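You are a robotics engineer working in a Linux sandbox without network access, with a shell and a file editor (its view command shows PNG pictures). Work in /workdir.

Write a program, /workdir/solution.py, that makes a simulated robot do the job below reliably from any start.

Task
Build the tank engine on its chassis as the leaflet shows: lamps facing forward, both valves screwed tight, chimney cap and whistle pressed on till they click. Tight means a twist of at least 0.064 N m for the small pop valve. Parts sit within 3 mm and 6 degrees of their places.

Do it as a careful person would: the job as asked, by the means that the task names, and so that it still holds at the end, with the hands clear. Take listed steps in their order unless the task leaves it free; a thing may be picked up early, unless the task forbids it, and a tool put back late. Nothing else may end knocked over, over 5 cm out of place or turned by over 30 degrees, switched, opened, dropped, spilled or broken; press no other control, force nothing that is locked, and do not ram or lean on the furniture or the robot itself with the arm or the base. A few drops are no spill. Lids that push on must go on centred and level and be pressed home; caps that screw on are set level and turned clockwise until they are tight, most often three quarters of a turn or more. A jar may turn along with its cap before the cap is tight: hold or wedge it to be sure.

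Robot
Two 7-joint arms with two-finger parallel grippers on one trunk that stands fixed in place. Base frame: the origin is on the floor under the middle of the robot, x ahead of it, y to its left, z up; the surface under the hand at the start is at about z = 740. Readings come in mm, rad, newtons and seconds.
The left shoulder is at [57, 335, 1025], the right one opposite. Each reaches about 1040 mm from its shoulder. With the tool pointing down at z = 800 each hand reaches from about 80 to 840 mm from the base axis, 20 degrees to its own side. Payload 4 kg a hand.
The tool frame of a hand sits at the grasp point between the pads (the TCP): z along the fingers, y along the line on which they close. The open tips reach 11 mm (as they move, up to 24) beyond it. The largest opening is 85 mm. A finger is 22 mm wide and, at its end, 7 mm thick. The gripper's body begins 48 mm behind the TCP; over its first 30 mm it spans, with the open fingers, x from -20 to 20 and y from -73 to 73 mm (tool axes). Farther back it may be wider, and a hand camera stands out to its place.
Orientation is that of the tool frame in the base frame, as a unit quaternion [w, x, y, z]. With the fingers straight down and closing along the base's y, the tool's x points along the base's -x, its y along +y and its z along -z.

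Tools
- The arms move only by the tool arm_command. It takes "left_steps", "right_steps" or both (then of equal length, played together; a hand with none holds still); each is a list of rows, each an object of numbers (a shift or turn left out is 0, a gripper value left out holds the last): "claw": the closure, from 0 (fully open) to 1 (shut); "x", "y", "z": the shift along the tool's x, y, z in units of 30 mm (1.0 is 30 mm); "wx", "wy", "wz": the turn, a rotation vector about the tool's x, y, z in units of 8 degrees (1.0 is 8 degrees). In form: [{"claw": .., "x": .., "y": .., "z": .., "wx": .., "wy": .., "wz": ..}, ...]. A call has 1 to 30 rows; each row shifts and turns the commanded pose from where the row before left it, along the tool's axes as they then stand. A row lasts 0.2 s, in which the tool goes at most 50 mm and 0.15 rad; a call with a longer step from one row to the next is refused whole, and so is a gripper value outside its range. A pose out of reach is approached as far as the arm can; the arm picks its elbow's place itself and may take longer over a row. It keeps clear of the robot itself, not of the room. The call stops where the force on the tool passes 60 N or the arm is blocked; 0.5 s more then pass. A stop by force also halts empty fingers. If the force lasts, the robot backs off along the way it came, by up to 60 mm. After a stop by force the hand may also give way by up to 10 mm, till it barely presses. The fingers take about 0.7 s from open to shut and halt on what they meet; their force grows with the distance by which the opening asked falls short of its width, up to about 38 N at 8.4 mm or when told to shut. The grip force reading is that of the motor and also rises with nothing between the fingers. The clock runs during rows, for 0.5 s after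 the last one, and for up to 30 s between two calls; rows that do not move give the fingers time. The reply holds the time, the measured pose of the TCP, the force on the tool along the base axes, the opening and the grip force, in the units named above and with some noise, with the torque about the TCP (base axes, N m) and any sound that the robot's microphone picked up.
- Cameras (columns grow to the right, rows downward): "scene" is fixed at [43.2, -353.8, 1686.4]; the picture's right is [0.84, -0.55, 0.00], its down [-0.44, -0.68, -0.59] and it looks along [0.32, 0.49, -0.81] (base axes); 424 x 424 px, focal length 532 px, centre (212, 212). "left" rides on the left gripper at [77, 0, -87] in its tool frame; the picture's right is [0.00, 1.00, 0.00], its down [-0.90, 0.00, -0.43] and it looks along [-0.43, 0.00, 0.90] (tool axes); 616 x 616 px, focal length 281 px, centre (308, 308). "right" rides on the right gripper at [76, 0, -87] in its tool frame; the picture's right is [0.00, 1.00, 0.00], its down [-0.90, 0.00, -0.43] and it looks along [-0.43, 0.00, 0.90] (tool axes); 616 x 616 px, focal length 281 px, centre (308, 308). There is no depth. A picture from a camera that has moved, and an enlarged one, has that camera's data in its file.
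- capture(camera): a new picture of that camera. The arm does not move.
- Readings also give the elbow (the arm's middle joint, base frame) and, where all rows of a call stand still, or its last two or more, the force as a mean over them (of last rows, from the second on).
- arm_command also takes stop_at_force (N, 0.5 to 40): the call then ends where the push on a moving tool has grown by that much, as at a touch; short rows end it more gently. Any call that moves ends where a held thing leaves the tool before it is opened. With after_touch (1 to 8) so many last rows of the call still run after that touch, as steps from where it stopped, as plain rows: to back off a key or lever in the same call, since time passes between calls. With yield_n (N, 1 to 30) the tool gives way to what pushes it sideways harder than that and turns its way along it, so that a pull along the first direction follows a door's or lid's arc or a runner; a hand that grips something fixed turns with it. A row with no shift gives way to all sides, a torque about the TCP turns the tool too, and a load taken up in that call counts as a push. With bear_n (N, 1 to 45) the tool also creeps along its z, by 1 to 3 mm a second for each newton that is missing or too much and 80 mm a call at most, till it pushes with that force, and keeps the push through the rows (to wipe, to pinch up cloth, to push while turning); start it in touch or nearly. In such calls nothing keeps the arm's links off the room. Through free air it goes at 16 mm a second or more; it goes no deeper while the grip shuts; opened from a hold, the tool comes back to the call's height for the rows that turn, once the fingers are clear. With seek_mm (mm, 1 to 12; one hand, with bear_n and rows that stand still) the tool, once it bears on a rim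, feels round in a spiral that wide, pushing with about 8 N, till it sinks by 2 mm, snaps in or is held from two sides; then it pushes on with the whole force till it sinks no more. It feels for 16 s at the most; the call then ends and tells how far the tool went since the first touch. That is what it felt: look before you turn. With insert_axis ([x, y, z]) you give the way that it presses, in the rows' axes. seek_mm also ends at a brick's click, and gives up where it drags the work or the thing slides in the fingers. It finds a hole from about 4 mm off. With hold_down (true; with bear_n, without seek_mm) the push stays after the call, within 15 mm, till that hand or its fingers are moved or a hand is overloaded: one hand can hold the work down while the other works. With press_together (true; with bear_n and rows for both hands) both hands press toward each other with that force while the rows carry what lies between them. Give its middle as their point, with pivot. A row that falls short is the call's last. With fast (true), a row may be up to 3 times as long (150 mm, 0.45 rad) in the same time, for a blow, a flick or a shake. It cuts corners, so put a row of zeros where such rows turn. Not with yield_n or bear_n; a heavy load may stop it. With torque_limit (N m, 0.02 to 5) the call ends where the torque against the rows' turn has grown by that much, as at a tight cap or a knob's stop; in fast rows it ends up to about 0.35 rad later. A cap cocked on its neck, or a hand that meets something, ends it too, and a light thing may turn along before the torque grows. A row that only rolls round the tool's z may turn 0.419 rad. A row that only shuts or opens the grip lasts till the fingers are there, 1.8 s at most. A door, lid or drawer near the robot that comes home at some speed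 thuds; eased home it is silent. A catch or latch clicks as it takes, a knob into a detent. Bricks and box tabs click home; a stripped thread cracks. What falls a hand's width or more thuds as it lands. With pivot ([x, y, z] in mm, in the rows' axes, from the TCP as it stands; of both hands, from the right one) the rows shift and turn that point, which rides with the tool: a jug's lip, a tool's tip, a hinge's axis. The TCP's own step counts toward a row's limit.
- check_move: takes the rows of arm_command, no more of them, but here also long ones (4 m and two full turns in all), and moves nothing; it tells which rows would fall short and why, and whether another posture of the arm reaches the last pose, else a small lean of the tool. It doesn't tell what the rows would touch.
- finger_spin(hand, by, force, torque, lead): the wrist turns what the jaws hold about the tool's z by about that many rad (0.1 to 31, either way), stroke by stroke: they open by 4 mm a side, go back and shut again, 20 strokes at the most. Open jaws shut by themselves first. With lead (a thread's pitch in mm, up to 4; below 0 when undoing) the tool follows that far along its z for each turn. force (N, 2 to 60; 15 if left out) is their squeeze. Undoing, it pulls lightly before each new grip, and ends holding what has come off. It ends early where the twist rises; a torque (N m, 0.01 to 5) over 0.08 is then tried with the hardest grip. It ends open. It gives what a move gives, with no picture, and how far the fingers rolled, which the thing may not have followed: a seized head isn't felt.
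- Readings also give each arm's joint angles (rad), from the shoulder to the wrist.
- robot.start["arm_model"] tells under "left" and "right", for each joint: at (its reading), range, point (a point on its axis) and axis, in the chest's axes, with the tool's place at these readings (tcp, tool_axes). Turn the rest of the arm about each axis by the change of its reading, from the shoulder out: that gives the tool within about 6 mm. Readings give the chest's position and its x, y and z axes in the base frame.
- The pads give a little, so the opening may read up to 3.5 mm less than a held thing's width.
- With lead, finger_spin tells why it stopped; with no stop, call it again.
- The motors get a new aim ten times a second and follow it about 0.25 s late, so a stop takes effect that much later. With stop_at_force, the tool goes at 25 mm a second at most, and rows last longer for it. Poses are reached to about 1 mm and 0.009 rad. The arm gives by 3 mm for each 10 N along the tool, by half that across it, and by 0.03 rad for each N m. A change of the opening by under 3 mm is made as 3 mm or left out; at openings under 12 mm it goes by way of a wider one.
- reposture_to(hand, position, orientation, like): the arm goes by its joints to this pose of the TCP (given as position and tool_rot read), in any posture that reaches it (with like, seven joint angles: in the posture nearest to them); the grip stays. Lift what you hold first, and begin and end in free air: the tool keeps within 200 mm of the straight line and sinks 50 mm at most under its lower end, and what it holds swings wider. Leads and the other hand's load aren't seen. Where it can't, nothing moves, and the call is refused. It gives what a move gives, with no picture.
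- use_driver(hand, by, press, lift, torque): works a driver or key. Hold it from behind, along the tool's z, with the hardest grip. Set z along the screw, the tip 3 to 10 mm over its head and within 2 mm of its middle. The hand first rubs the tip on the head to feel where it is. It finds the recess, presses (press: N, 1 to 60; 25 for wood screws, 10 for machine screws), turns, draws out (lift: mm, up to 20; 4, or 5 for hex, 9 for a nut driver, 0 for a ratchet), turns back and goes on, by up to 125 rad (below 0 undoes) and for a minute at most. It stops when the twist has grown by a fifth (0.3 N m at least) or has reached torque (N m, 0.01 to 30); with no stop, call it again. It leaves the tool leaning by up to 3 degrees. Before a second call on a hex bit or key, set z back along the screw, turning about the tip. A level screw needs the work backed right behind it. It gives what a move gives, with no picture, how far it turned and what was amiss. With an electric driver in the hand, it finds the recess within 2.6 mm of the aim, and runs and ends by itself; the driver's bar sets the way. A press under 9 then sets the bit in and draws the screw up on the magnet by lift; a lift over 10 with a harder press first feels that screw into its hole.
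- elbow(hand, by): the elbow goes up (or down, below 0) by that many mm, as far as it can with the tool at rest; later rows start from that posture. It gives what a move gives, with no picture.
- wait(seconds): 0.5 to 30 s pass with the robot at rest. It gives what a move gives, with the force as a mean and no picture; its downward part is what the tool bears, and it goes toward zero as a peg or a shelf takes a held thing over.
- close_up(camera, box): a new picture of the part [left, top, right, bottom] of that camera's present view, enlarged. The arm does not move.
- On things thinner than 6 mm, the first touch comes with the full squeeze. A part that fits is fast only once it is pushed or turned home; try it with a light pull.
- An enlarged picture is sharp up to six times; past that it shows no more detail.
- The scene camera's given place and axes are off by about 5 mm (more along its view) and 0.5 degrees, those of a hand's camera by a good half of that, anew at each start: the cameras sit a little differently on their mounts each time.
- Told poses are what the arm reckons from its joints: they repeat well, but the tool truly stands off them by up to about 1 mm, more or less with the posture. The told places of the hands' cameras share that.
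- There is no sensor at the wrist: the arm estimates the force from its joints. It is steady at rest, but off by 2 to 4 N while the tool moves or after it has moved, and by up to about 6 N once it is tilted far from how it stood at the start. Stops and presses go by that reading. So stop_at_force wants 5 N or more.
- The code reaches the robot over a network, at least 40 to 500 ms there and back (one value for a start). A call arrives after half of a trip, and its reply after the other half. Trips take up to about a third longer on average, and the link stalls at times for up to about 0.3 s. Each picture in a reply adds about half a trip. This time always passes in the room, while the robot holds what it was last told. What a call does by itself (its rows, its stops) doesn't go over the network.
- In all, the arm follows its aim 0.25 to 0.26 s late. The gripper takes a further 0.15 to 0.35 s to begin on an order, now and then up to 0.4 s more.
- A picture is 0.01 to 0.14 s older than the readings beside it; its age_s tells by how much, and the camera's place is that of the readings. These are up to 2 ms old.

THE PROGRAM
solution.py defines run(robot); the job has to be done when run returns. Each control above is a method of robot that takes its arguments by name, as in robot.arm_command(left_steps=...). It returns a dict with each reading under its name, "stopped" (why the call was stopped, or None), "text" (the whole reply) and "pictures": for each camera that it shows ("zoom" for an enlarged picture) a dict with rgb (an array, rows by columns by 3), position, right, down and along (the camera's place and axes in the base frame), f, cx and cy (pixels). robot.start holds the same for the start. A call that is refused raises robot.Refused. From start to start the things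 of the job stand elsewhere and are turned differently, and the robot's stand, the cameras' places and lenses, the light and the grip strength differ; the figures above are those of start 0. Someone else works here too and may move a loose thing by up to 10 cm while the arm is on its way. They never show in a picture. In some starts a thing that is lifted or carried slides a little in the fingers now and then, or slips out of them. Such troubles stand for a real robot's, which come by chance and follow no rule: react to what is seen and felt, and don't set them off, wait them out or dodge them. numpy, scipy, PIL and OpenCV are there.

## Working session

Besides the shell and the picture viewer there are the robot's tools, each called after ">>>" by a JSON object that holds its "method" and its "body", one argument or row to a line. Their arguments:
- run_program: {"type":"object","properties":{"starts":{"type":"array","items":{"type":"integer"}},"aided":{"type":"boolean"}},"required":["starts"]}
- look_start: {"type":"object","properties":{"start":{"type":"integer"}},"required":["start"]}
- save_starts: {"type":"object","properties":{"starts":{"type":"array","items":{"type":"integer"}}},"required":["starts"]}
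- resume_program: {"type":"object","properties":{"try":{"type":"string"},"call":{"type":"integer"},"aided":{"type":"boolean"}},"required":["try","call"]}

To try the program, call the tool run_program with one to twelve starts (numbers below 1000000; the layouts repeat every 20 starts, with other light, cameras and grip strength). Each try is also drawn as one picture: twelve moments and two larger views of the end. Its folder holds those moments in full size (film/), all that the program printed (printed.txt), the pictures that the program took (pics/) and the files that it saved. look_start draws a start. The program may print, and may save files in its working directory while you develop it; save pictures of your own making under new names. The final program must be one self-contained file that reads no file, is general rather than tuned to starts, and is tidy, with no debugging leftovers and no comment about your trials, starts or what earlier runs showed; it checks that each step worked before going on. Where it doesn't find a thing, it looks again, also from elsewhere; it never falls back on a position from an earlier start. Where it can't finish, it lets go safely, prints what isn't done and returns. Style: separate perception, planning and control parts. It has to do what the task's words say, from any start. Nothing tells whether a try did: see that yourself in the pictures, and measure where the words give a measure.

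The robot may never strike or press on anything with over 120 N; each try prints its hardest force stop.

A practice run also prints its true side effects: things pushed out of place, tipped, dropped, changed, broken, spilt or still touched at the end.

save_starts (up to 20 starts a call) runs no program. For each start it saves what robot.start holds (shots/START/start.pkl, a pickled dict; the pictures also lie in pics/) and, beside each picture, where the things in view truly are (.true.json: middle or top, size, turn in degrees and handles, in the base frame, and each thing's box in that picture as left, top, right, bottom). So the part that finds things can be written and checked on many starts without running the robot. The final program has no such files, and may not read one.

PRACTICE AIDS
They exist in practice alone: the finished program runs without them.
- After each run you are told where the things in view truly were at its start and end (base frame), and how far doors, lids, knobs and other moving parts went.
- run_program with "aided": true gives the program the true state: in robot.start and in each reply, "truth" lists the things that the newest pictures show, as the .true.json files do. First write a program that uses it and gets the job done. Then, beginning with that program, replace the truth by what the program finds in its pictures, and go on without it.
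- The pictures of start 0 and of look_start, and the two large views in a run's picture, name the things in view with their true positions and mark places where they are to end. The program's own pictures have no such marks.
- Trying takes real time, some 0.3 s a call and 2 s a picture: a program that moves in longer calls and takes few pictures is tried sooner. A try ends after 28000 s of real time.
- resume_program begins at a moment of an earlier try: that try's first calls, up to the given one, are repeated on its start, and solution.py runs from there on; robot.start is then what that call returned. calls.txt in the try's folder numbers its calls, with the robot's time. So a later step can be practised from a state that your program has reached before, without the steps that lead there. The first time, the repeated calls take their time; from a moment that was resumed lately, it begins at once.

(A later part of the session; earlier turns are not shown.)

```bash
cd /workdir; wc -l src/*.py dev/*.py; cat src/a_geometry.py src/b_kit.py
```

```text
   194 src/a_geometry.py
   205 src/b_kit.py
   175 src/c1_edges.py
   287 src/c2_search.py
   416 src/d_planning.py
   142 src/e_control.py
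   137 src/f_job.py
     6 dev/build.py
    28 dev/col0.py
    22 dev/data.py
    11 dev/det0.py
    41 dev/det1.py
    12 dev/exp1.py
    15 dev/grid.py
    28 dev/lib.py
    19 dev/m1.py
    54 dev/m2.py
    67 dev/meas.py
    41 dev/mini.py
    88 dev/models.py
    18 dev/mont.py
    16 dev/plan0.py
    12 dev/stub0.py
    44 dev/trace.py
  2078 total
"""Builds the tank engine on its chassis, in the order of the leaflet.

Lengths are in mm and angles in degrees unless noted. A pose is a 4 x 4 matrix.
The file has five parts: geometry, the kit, perception, planning, and control with the job itself.
"""
import itertools
import math
from collections import namedtuple
from dataclasses import dataclass, field
from functools import cached_property, lru_cache

import cv2
import numpy as np
from scipy.spatial import ConvexHull
from scipy.spatial.transform import Rotation

# ======================================================================================
# Geometry
# ======================================================================================

X, Y, Z = np.eye(3)


def unit(v):
    v = np.asarray(v, float)
    return v / np.maximum(np.linalg.norm(v, axis=-1, keepdims=True), 1e-12)


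def pose(rotation=None, position=(0, 0, 0)):
    T = np.eye(4)
    if rotation is not None:
        T[:3, :3] = rotation
    T[:3, 3] = position
    return T


def shift(x=0.0, y=0.0, z=0.0):
    return pose(position=(x, y, z))


def turn(axis, degrees):
    return pose(Rotation.from_rotvec(unit(axis) * math.radians(degrees)).as_matrix())


def inverse(T):
    return pose(T[:3, :3].T, -T[:3, :3].T @ T[:3, 3])


def apply(T, points):
    return np.asarray(points, float) @ T[:3, :3].T + T[:3, 3]


def rotation_vector(R):
    return Rotation.from_matrix(R).as_rotvec()


def angle_between(a, b):
    return math.degrees(math.acos(float(np.clip(unit(a) @ unit(b), -1, 1))))


def yaw_of(T):
    return math.degrees(math.atan2(T[1, 0] - T[0, 1], T[0, 0] + T[1, 1]))


def swing(a, b):
    """The shortest turn that takes direction a to direction b."""
    axis = np.cross(unit(a), unit(b))
    if np.linalg.norm(axis) < 1e-9:
        axis = np.cross(a, X if abs(unit(a)[0]) < 0.9 else Y)
    return turn(axis, angle_between(a, b))


def nudged(T, step):
    """T shifted by step[:3] and turned about its own origin by step[3:] (rad), in the outer axes."""
    return pose(Rotation.from_rotvec(step[3:]).as_matrix() @ T[:3, :3], T[:3, 3] + step[:3])


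def difference(T, T0):
    """The step for which nudged(T0, step) is T."""
    return np.concatenate([T[:3, 3] - T0[:3, 3], rotation_vector(T[:3, :3] @ T0[:3, :3].T)])


Loft = namedtuple('Loft', 'rings colours')


def loft(rings, colour, closed=True):
    """A skin over rings of points, each anticlockwise about the way from the first to the last."""
    rings = [np.asarray(ring, float) for ring in rings]
    colours = list(colour) if isinstance(colour, (list, tuple)) else [colour] * (len(rings) - 1)
    if closed:
        rings = [rings[0] * 0 + rings[0].mean(0)] + rings + [rings[-1] * 0 + rings[-1].mean(0)]
        colours = colours[:1] + colours + colours[-1:]
    return Loft(np.array(rings), colours)


def moved(T, skin):
    return Loft(apply(T, skin.rings), skin.colours)


def lathe(profile, colour, sides=24):
    """A turned shape about z; the profile lists (radius, height) from the foot outward and up."""
    a = np.arange(sides) * 2 * np.pi / sides
    rings = [np.stack([r * np.cos(a), r * np.sin(a), 0 * a + z], 1) for r, z in profile]
    return loft(rings, colour, closed=False)


def rod(radius, z0, z1, colour, sides=24):
    return lathe([(0, z0), (radius, z0), (radius, z1), (0, z1)], colour, sides)


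def rectangle(half_x, half_y, z, radius=0.0):
    ring = []
    for quarter, (sx, sy) in enumerate([(1, 1), (-1, 1), (-1, -1), (1, -1)]):
        for a in np.radians(90 * quarter + np.array([0, 45, 90] if radius else [0])):
            ring.append([sx * (half_x - radius) + radius * np.cos(a), sy * (half_y - radius) + radius * np.sin(a), z])
    return np.array(ring)


def block(half_x, half_y, z0, z1, colour, x=0.0, y=0.0, radius=0.0):
    """A box; with a radius its upper and upright edges are rounded."""
    rings = [rectangle(half_x, half_y, z0, radius), rectangle(half_x, half_y, z1 - radius, radius)]
    if radius:
        for inset, drop in [(0.293 * radius, 0.293 * radius), (0.99 * radius, 0)]:
            rings.append(rectangle(half_x - inset, half_y - inset, z1 - drop, radius - inset))
    return moved(shift(x, y), loft(rings, colour))


class Mesh:
    """Faces and edges of a set of lofts."""

    def __init__(self, *skins):
        quads, colours, ends, sides, count = [], [], [], [], 0
        for rings, band_colours in skins:
            bands, n = len(rings) - 1, rings.shape[1]
            following = np.roll(rings, -1, 1)
            quads.append(np.stack([rings[:-1], following[:-1], following[1:], rings[1:]], 2).reshape(-1, 4, 3))
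            colours.append(np.repeat(band_colours, n))
            face = count + np.arange(bands * n).reshape(bands, n)
            ends.append(np.stack([rings[1:-1], following[1:-1]], 2).reshape(-1, 2, 3))
            sides.append(np.stack([face[:-1], face[1:]], 2).reshape(-1, 2))
            ends.append(np.stack([rings[:-1], rings[1:]], 2).reshape(-1, 2, 3))
            sides.append(np.stack([np.roll(face, 1, 1), face], 2).reshape(-1, 2))
            count += bands * n
        self.quads, self.colours = np.concatenate(quads), np.concatenate(colours)
        self.ends, self.sides = np.concatenate(ends), np.concatenate(sides)
        cross = np.cross(self.quads[:, 2] - self.quads[:, 0], self.quads[:, 3] - self.quads[:, 1])
        self.normals, self.areas = unit(cross), np.linalg.norm(cross, axis=1) / 2
        self.offsets = (self.normals * self.quads[:, 0]).sum(1)
        first, second = self.sides.T
        self.sharp = ((self.normals[first] * self.normals[second]).sum(1) < math.cos(math.radians(33))) \
            | (self.colours[first] != self.colours[second])
        self.corners = np.unique(self.quads.reshape(-1, 3).round(3), axis=0)
        self.low, self.high = self.corners.min(0), self.corners.max(0)
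        self.middle = (self.low + self.high) / 2
        self.radius = float(np.linalg.norm(self.corners - self.middle, axis=1).max())

    def facing(self, eye):
        return self.normals @ eye > self.offsets

    def cast(self, eye, rays):
        """For rays from the eye, in the mesh's frame: how many ray lengths to the first face, and which it is."""
        reach, face = np.full(len(rays), np.inf), np.full(len(rays), -1)
        to_middle = self.middle - eye
        near = np.flatnonzero(np.linalg.norm(np.cross(unit(rays), to_middle), axis=1) <= self.radius)
        front = np.flatnonzero(self.facing(eye))
        if len(near) and len(front):
            corners = self.quads[front] - eye
            walls = np.cross(corners, np.roll(corners, -1, 1)).astype(np.float32)
            directions = rays[near].astype(np.float32)
            inside = np.ones((len(near), len(front)), bool)
            for k in range(4):
                inside &= directions @ walls[:, k].T <= 0
            i, j = np.nonzero(inside)
            i, j = near[i], front[j]
            t = (self.offsets[j] - self.normals[j] @ eye) / np.minimum((self.normals[j] * rays[i]).sum(1), -1e-12)
            order = np.argsort(-t)
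            reach[i[order]], face[i[order]] = t[order], j[order]
        return reach, face

    @lru_cache(maxsize=None)
    def surface(self, spacing):
        """Points spread over the faces, about so far apart, with the face that each lies on."""
        points, faces = [], []
        for index, (a, b, c, d) in enumerate(self.quads):
            across = max(np.linalg.norm(b - a), np.linalg.norm(c - d))
            along = max(np.linalg.norm(d - a), np.linalg.norm(c - b))
            u, v = np.meshgrid(*[np.linspace(0.02, 0.98, int(length / spacing * 1.5) + 2) for length in (across, along)])
            u, v = u.reshape(-1, 1), v.reshape(-1, 1)
            points.append((a * (1 - u) + b * u) * (1 - v) + (d * (1 - u) + c * u) * v)
            faces.append(np.full(len(u), index))
        points, faces = np.concatenate(points), np.concatenate(faces)
        outermost = np.argsort(-np.linalg.norm(points - self.middle, axis=1))
        keep = outermost[np.unique(np.floor(points[outermost] / spacing), axis=0, return_index=True)[1]]
        return points[keep], faces[keep]


# ======================================================================================
# The kit and the hand
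# ======================================================================================

WOOD, TABLE, GREEN, BLACK, BRASS, COPPER, WHITE, RED, GREY, STEEL, BEECH, BROWN, PAPER, ROUGH = range(14)  # ROUGH: no clean edges
ALONG_X = turn(Y, 90)
BOARD_TOP, TABLE_TOP, FOOTPLATE = 749.0, 739.0, 73.0

# Two opposite faces that the fingers can hold: the axis between them, their distance, and the
# middle and half size of the patch that the pads may touch. The penalty ranks the choices.
Pinch = namedtuple('Pinch', 'axis width middle half penalty', defaults=[0.0])


@dataclass(frozen=True, eq=False)
class Kind:
    """A sort of part. Its frame has the origin in the middle of its foot and x toward the engine's front."""
    name: str
    mesh: Mesh
    pinches: tuple = ()
    folds: int = 1          # how often it repeats in a turn about z; 0 for a round part
    count: int = 1
    standing: bool = True   # whether it can stand upright on a flat surface


def chassis_mesh():
    def pad(x, y, half_x, half_y):
        rings = [rectangle(half_x - inset, half_y - inset, z) for inset, z in [(3.5, FOOTPLATE), (3.5, 76), (5.3, 80)]]
        return moved(shift(x, y), loft(rings + [rectangle(0, 0, 80)], [BLACK, GREY, WHITE], closed=False))

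    pads = [pad(-145, 0, 22, 54), pad(-93, 0, 28, 54), pad(-42, 0, 20, 26), pad(84, 0, 9, 16), pad(126, 0, 22, 22)]
    for side in (-1, 1):
        pads += [pad(0, 42 * side, 62, 13), pad(116, 44 * side, 12, 9), pad(162, 42 * side, 7, 7)]
    buffers = [block(8, 7, 53, 67, ROUGH, x, y) for x in (-178, 178) for y in (-34, 34)]
    return Mesh(block(170.7, 55.9, 70, FOOTPLATE, BLACK), block(170, 53, 9, 70, ROUGH), block(186.5, 62, 0, 9, BROWN),
                *buffers, *pads)


def boiler_mesh():
    profile, colours = [(0, -81.5)], []
    for band in (-80, -43, 1.4, 46.2, 80):
        profile += [(27.1, band - 1.6), (27.1, band + 1.6)]
        colours += [GREEN, BRASS]
    barrel = moved(shift(z=46) @ ALONG_X, lathe(profile + [(0, 81.5)], colours + [GREEN], 32))
    bush = lathe([(7.8, 70), (7.8, 82), (4.6, 82), (4.0, 81), (4.0, 74), (0, 74)], [COPPER] * 3 + [ROUGH] * 2)
    core = lathe([(17, 66), (17, 74), (9.9, 74), (9.9, 88), (7.8, 92), (0, 92)], [GREEN] * 2 + [COPPER] * 3)
    return Mesh(barrel, block(20, 26, 0, 42, GREEN, x=-61.5), block(9, 16, 0, 26, BLACK, x=64.5),
                moved(shift(-62.5), bush), moved(shift(-22.5), bush), moved(shift(26), core))


def smokebox_mesh():
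    drum = lathe([(0, -24), (29, -24), (29, 23), (25.5, 23), (24.5, 24), (0, 28)], [BLACK] * 3 + [STEEL] * 2, 32)
    dart = lathe([(1.8, 26), (1.8, 33), (0, 33)], STEEL, 12)
    peg = lathe([(13, 70), (13, 76), (6, 76), (6, 83.6), (4.6, 86), (0, 86)], [BLACK] * 2 + [STEEL] * 3)
    return Mesh(block(22, 22, 0, 30, BLACK), *[moved(shift(z=46) @ ALONG_X, skin) for skin in (drum, dart)], peg)


def open_box(half_x, half_y, height, floor):
    return loft([rectangle(half_x - inset, half_y - inset, z) for inset, z in [(0, 0), (0, height), (3, height), (3, floor)]],
                GREEN)


def cab_mesh():
    ring = lathe([(11, 28), (11, 28.6), (8.5, 28.6), (8.5, 28)], BRASS)
    return Mesh(open_box(28, 54, 88, 1), *[moved(turn(Z, a) @ shift(0, y, 70) @ ALONG_X, ring) for a in (0, 180) for y in (-36, 36)])


def roof_mesh():
    arc = [(y, 18.9 - 9.2 * (y / 57) ** 2) for y in np.linspace(-57, 57, 9)]
    shell = loft([[(30, y, 8), (-30, y, 8), (-30, y, z), (30, y, z)] for y, z in arc], GREY)
    spigot = lathe([(6.6, 18), (6.6, 19.9), (2.45, 19.9), (2.45, 26.9), (1.85, 27.7), (0, 27.7)], BRASS)
    return Mesh(shell, block(24.5, 50.5, 0, 8, ROUGH), block(12, 11, 17, 29, GREY, x=-10), moved(shift(20), spigot))


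def lamp_mesh():
    knob = lathe([(2.7, 18.7), (2.7, 21), (4.5, 21.5), (2.5, 22.7), (0, 23.1)], BLACK, 12)
    lens = lathe([(5.5, 7), (5.5, 9), (4.3, 9), (2.6, 9.9), (0, 10.3)], [BRASS] * 2 + [RED] * 2)
    return Mesh(block(7.1, 7.1, 0.8, 18.7, WHITE, radius=1), knob, moved(shift(z=11.2) @ ALONG_X, lens))


def turned_pinch(radius, z0, z1, penalty=0.0):
    return Pinch(1, 2 * radius, (0, 0, (z0 + z1) / 2), (0, 0, (z1 - z0) / 2), penalty)


def box_pinches(half_x, half_y, z0, z1, x=0.0, penalties=(0, 0, 12)):
    half = np.array([half_x, half_y, (z1 - z0) / 2])
    return tuple(Pinch(axis, 2 * half[axis], (x, 0, (z0 + z1) / 2), tuple(half), penalties[axis])
                 for axis in range(3) if half[axis] < 38 and penalties[axis] is not None)


def end_pinch(length, radius):
    return Pinch(2, length, (0, 0, length / 2), (radius, radius, 0), 14)


BOARD = Kind('board', Mesh(block(165, 400, 0, 9.98, WOOD), block(10, 55, 9.98, BOARD_TOP - TABLE_TOP, PAPER, x=-151)))
CARD = Kind('leaflet', Mesh(moved(turn(Y, 30) @ shift(1), block(1, 211, 0, 301, PAPER))))
CHASSIS = Kind('chassis', chassis_mesh())
RACK = Kind('rack', Mesh(block(42.6, 13.1, 0, 10, BEECH), *[moved(shift(x), lathe([(4.7, 10.02), (0, 10.02)], BROWN))
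                                                           for x in (-22.5, 22.5)]), folds=2)
TANK = Kind('side tank', Mesh(block(62, 12.8, 0, 40, GREEN, radius=1.2),
                              moved(shift(44), lathe([(6, 40), (6, 44.5), (4.8, 47), (0, 47)], BRASS))),
            box_pinches(62, 13, 0, 40, penalties=(None, 0, 12)), count=2)
BOILER = Kind('boiler', boiler_mesh(), (Pinch(1, 54, (-5, 0, 46), (70, 0, 0)), Pinch(0, 20, (26, 0, 82), (0, 0, 6), 25)))
SMOKEBOX = Kind('smokebox', smokebox_mesh(), (Pinch(1, 58, (0, 0, 46), (22, 0, 0)), Pinch(0, 50, (1, 0, 46), (0, 15, 15), 12)))
VALVE = Kind('valve', Mesh(lathe([(0, 0), (3, 0), (3.7, 0.7), (3.7, 8)], BRASS), rod(8.15, 8, 20.05, BRASS, 6),
                           lathe([(5.45, 20.05), (4.45, 23.15), (5.45, 29.05), (1.1, 29.05), (1.1, 33.05), (0, 33.05)], BRASS)),
             (turned_pinch(8.1, 8, 20), end_pinch(33, 1)), folds=0, count=2, standing=False)
LID = Kind('filler lid', Mesh(lathe([(0, 0), (8.95, 0), (8.95, 10), (7, 11.2), (3.5, 11.8), (0, 12)], BRASS)),
           (turned_pinch(9, 0, 10), end_pinch(12, 6)), folds=0, count=2)
DOME = Kind('dome cover', Mesh(lathe([(0, 0), (17.05, 0), (17.05, 0.8), (14.45, 5.5), (14.45, 19.8), (13.7, 23.6), (11.7, 27),
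                                      (8.5, 29.8), (4.5, 31.5), (0, 32.1)], BRASS)),
            (turned_pinch(14.5, 5, 20),), folds=0)
CHIMNEY = Kind('chimney', Mesh(lathe([(0, 0), (13.05, 0), (13.05, 0.4), (10.05, 5.3), (10.05, 29.9), (7, 29.9), (7, 34.8), (6, 36),
                                      (4.95, 36), (4.95, 24), (0, 24)], [BLACK] * 8 + [ROUGH] * 2)),
               (turned_pinch(10, 5, 30), end_pinch(36, 5)), folds=0)
CAP = Kind('chimney cap', Mesh(lathe([(7.2, 0), (10.15, 0), (10.15, 5.8), (12.55, 8.5), (10.05, 10.45), (10.05, 12.25), (7.2, 12.25),
                                      (7.2, 0)], COPPER)),
           (turned_pinch(12.5, 5, 11), end_pinch(12, 9)), folds=0)
BUNKER = Kind('bunker', Mesh(open_box(22, 54, 50, 43)), box_pinches(22, 54, 0, 50), folds=2)
COAL = Kind('coal', Mesh(block(18.4, 50.4, 0, 6, BLACK), block(10, 35, 6, 19, ROUGH)),
            box_pinches(10, 35, 6, 19, penalties=(0, 10, None)) + box_pinches(18.4, 50.4, 0, 6, penalties=(10, None, None)), folds=2)
CAB = Kind('cab', cab_mesh(), box_pinches(28, 54, 0, 88), folds=2)
ROOF = Kind('roof', roof_mesh(), box_pinches(12, 11, 19, 29, -10, (4, 0, None)) + box_pinches(30, 40, 8, 15, 0, (6, None, None)))
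WHISTLE = Kind('whistle', Mesh(lathe([(0, 7), (2.75, 7), (2.75, 0), (6.45, 0), (6.45, 7.05), (3.5, 7.05), (3.5, 10), (6.1, 10),
                                      (6.1, 21.05), (3.55, 23.65), (1.5, 23.65), (1.5, 26.05), (0, 26.05)], [ROUGH] * 2 + [BRASS] * 10)),
               (turned_pinch(6.3, 1, 21), end_pinch(26, 1.5)), folds=0)
LAMP = Kind('lamp', lamp_mesh(), box_pinches(7, 7, 0, 19, penalties=(None, 0, None)) + (Pinch(0, 16, (1, 0, 11), (0, 5, 5), 8),), count=2)
SANDBOX = Kind('sandbox', Mesh(block(12.1, 9.1, 0.6, 18.7, GREEN, radius=1.2),
                               lathe([(5, 18.7), (5, 21.5), (4.5, 22), (0, 22)], BRASS)),
               box_pinches(12, 9, 0, 19, penalties=(0, 0, None)), folds=2, count=2)
LOOSE_KINDS = (BOILER, CAB, BUNKER, TANK, SMOKEBOX, ROOF, COAL, RACK, CHIMNEY, DOME, SANDBOX, CAP, LAMP, VALVE, WHISTLE, LID)

# A place on the engine: what goes there, on which earlier place, where on it, over what depth
# the two engage, and how the part is made fast.
Seat = namedtuple('Seat', 'name kind on at depth joint', defaults=['loose'])
LEAFLET = (
    Seat('left side tank', TANK, 'chassis', (0, 42, FOOTPLATE), 7),
    Seat('right side tank', TANK, 'chassis', (0, -42, FOOTPLATE), 7),
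    Seat('boiler', BOILER, 'chassis', (19.5, 0, FOOTPLATE), 7),
    Seat('smokebox', SMOKEBOX, 'chassis', (126, 0, FOOTPLATE), 7),
    Seat('rear valve', VALVE, 'boiler', (-62.5, 0, 74), 8, 'screw'),
    Seat('front valve', VALVE, 'boiler', (-22.5, 0, 74), 8, 'screw'),
    Seat('left filler lid', LID, 'left side tank', (44, 0, 40), 7),
    Seat('right filler lid', LID, 'right side tank', (44, 0, 40), 7),
    Seat('dome cover', DOME, 'boiler', (26, 0, 74), 18),
    Seat('chimney', CHIMNEY, 'smokebox', (0, 0, 76), 10),
    Seat('chimney cap', CAP, 'chimney', (0, 0, 30), 6, 'click'),
    Seat('bunker', BUNKER, 'chassis', (-145, 0, FOOTPLATE), 7),
    Seat('coal', COAL, 'bunker', (0, 0, 43), 7),
    Seat('cab', CAB, 'chassis', (-93, 0, FOOTPLATE), 7),
    Seat('roof', ROOF, 'cab', (0, 0, 80), 8),
    Seat('whistle', WHISTLE, 'roof', (20, 0, 19.9), 8, 'click'),
    Seat('left lamp', LAMP, 'chassis', (162, 42, FOOTPLATE), 7),
    Seat('right lamp', LAMP, 'chassis', (162, -42, FOOTPLATE), 7),
    Seat('left sandbox', SANDBOX, 'chassis', (116, 44, FOOTPLATE), 7),
    Seat('right sandbox', SANDBOX, 'chassis', (116, -44, FOOTPLATE), 7),
)

FULL_GAP = 85.0
DOWN = pose(np.diag([-1.0, 1.0, -1.0]))


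def finger_tip(gap):
    """How far the fingers reach beyond the TCP at this opening."""
    return math.sqrt(57.5 ** 2 - (gap / 2 - 5.7) ** 2) - 33


@lru_cache(maxsize=None)
def hand_pieces(inner, outer):
    """The hand as six-sided convex pieces in the tool frame, its fingers swept from one opening to the other."""
    def piece(*sections):
        return loft([[(x1, y1, z), (x0, y1, z), (x0, y0, z), (x1, y0, z)] for z, x0, x1, y0, y1 in sections], BLACK)

    a, b, tip, high = inner / 2, outer / 2, max(finger_tip(inner), finger_tip(outer)), finger_tip(outer)
    finger = [piece((high - 38, -11, 11, a, b + 7.5), (tip, -11, 11, a, b + 7.5)),
              piece((high - 45, -13.5, 13.5, a + 1, b + 31), (high - 3, -7.5, 7.5, a + 6, b + 13.5)),
              piece((-80, -19.5, 19.5, 6, 72), (tip - 39, -19.5, 19.5, a + 0.5, b + 30))]
    body = [piece((-80, -38, 38, -42, 42), (-50, -21, 21, -17, 17)), piece((-360, -47, 47, -47, 47), (-80, -38, 38, -44, 44)),
            piece((-112, -62, -30, -22, 22), (-68, -62, -30, -22, 22)), piece((-180, 30, 88, -47, 47), (-143, 30, 88, -47, 47))]
    camera = piece((-125, 40, 103, -17, 17), (-78, 60, 96, -17, 17))
    return finger + [moved(turn(Z, 180), skin) for skin in finger] + body + [camera]


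@lru_cache(maxsize=None)
def finger_mesh(gap):
    """The part of the hand that its own camera sees."""
    return Mesh(*hand_pieces(gap, gap)[:8])


@dataclass(eq=False)
class Thing:
    kind: Kind
    pose: np.ndarray
    seat: Seat = None       # where on the engine it has been put
    fast: bool = False      # whether it has been seen or felt to be home there
    stopovers: int = 0      # how often it has been set down on its way

    @property
    def middle(self):
        return apply(self.pose, self.kind.mesh.middle)

    @property
    def body(self):
        return self.kind.mesh, self.pose
```

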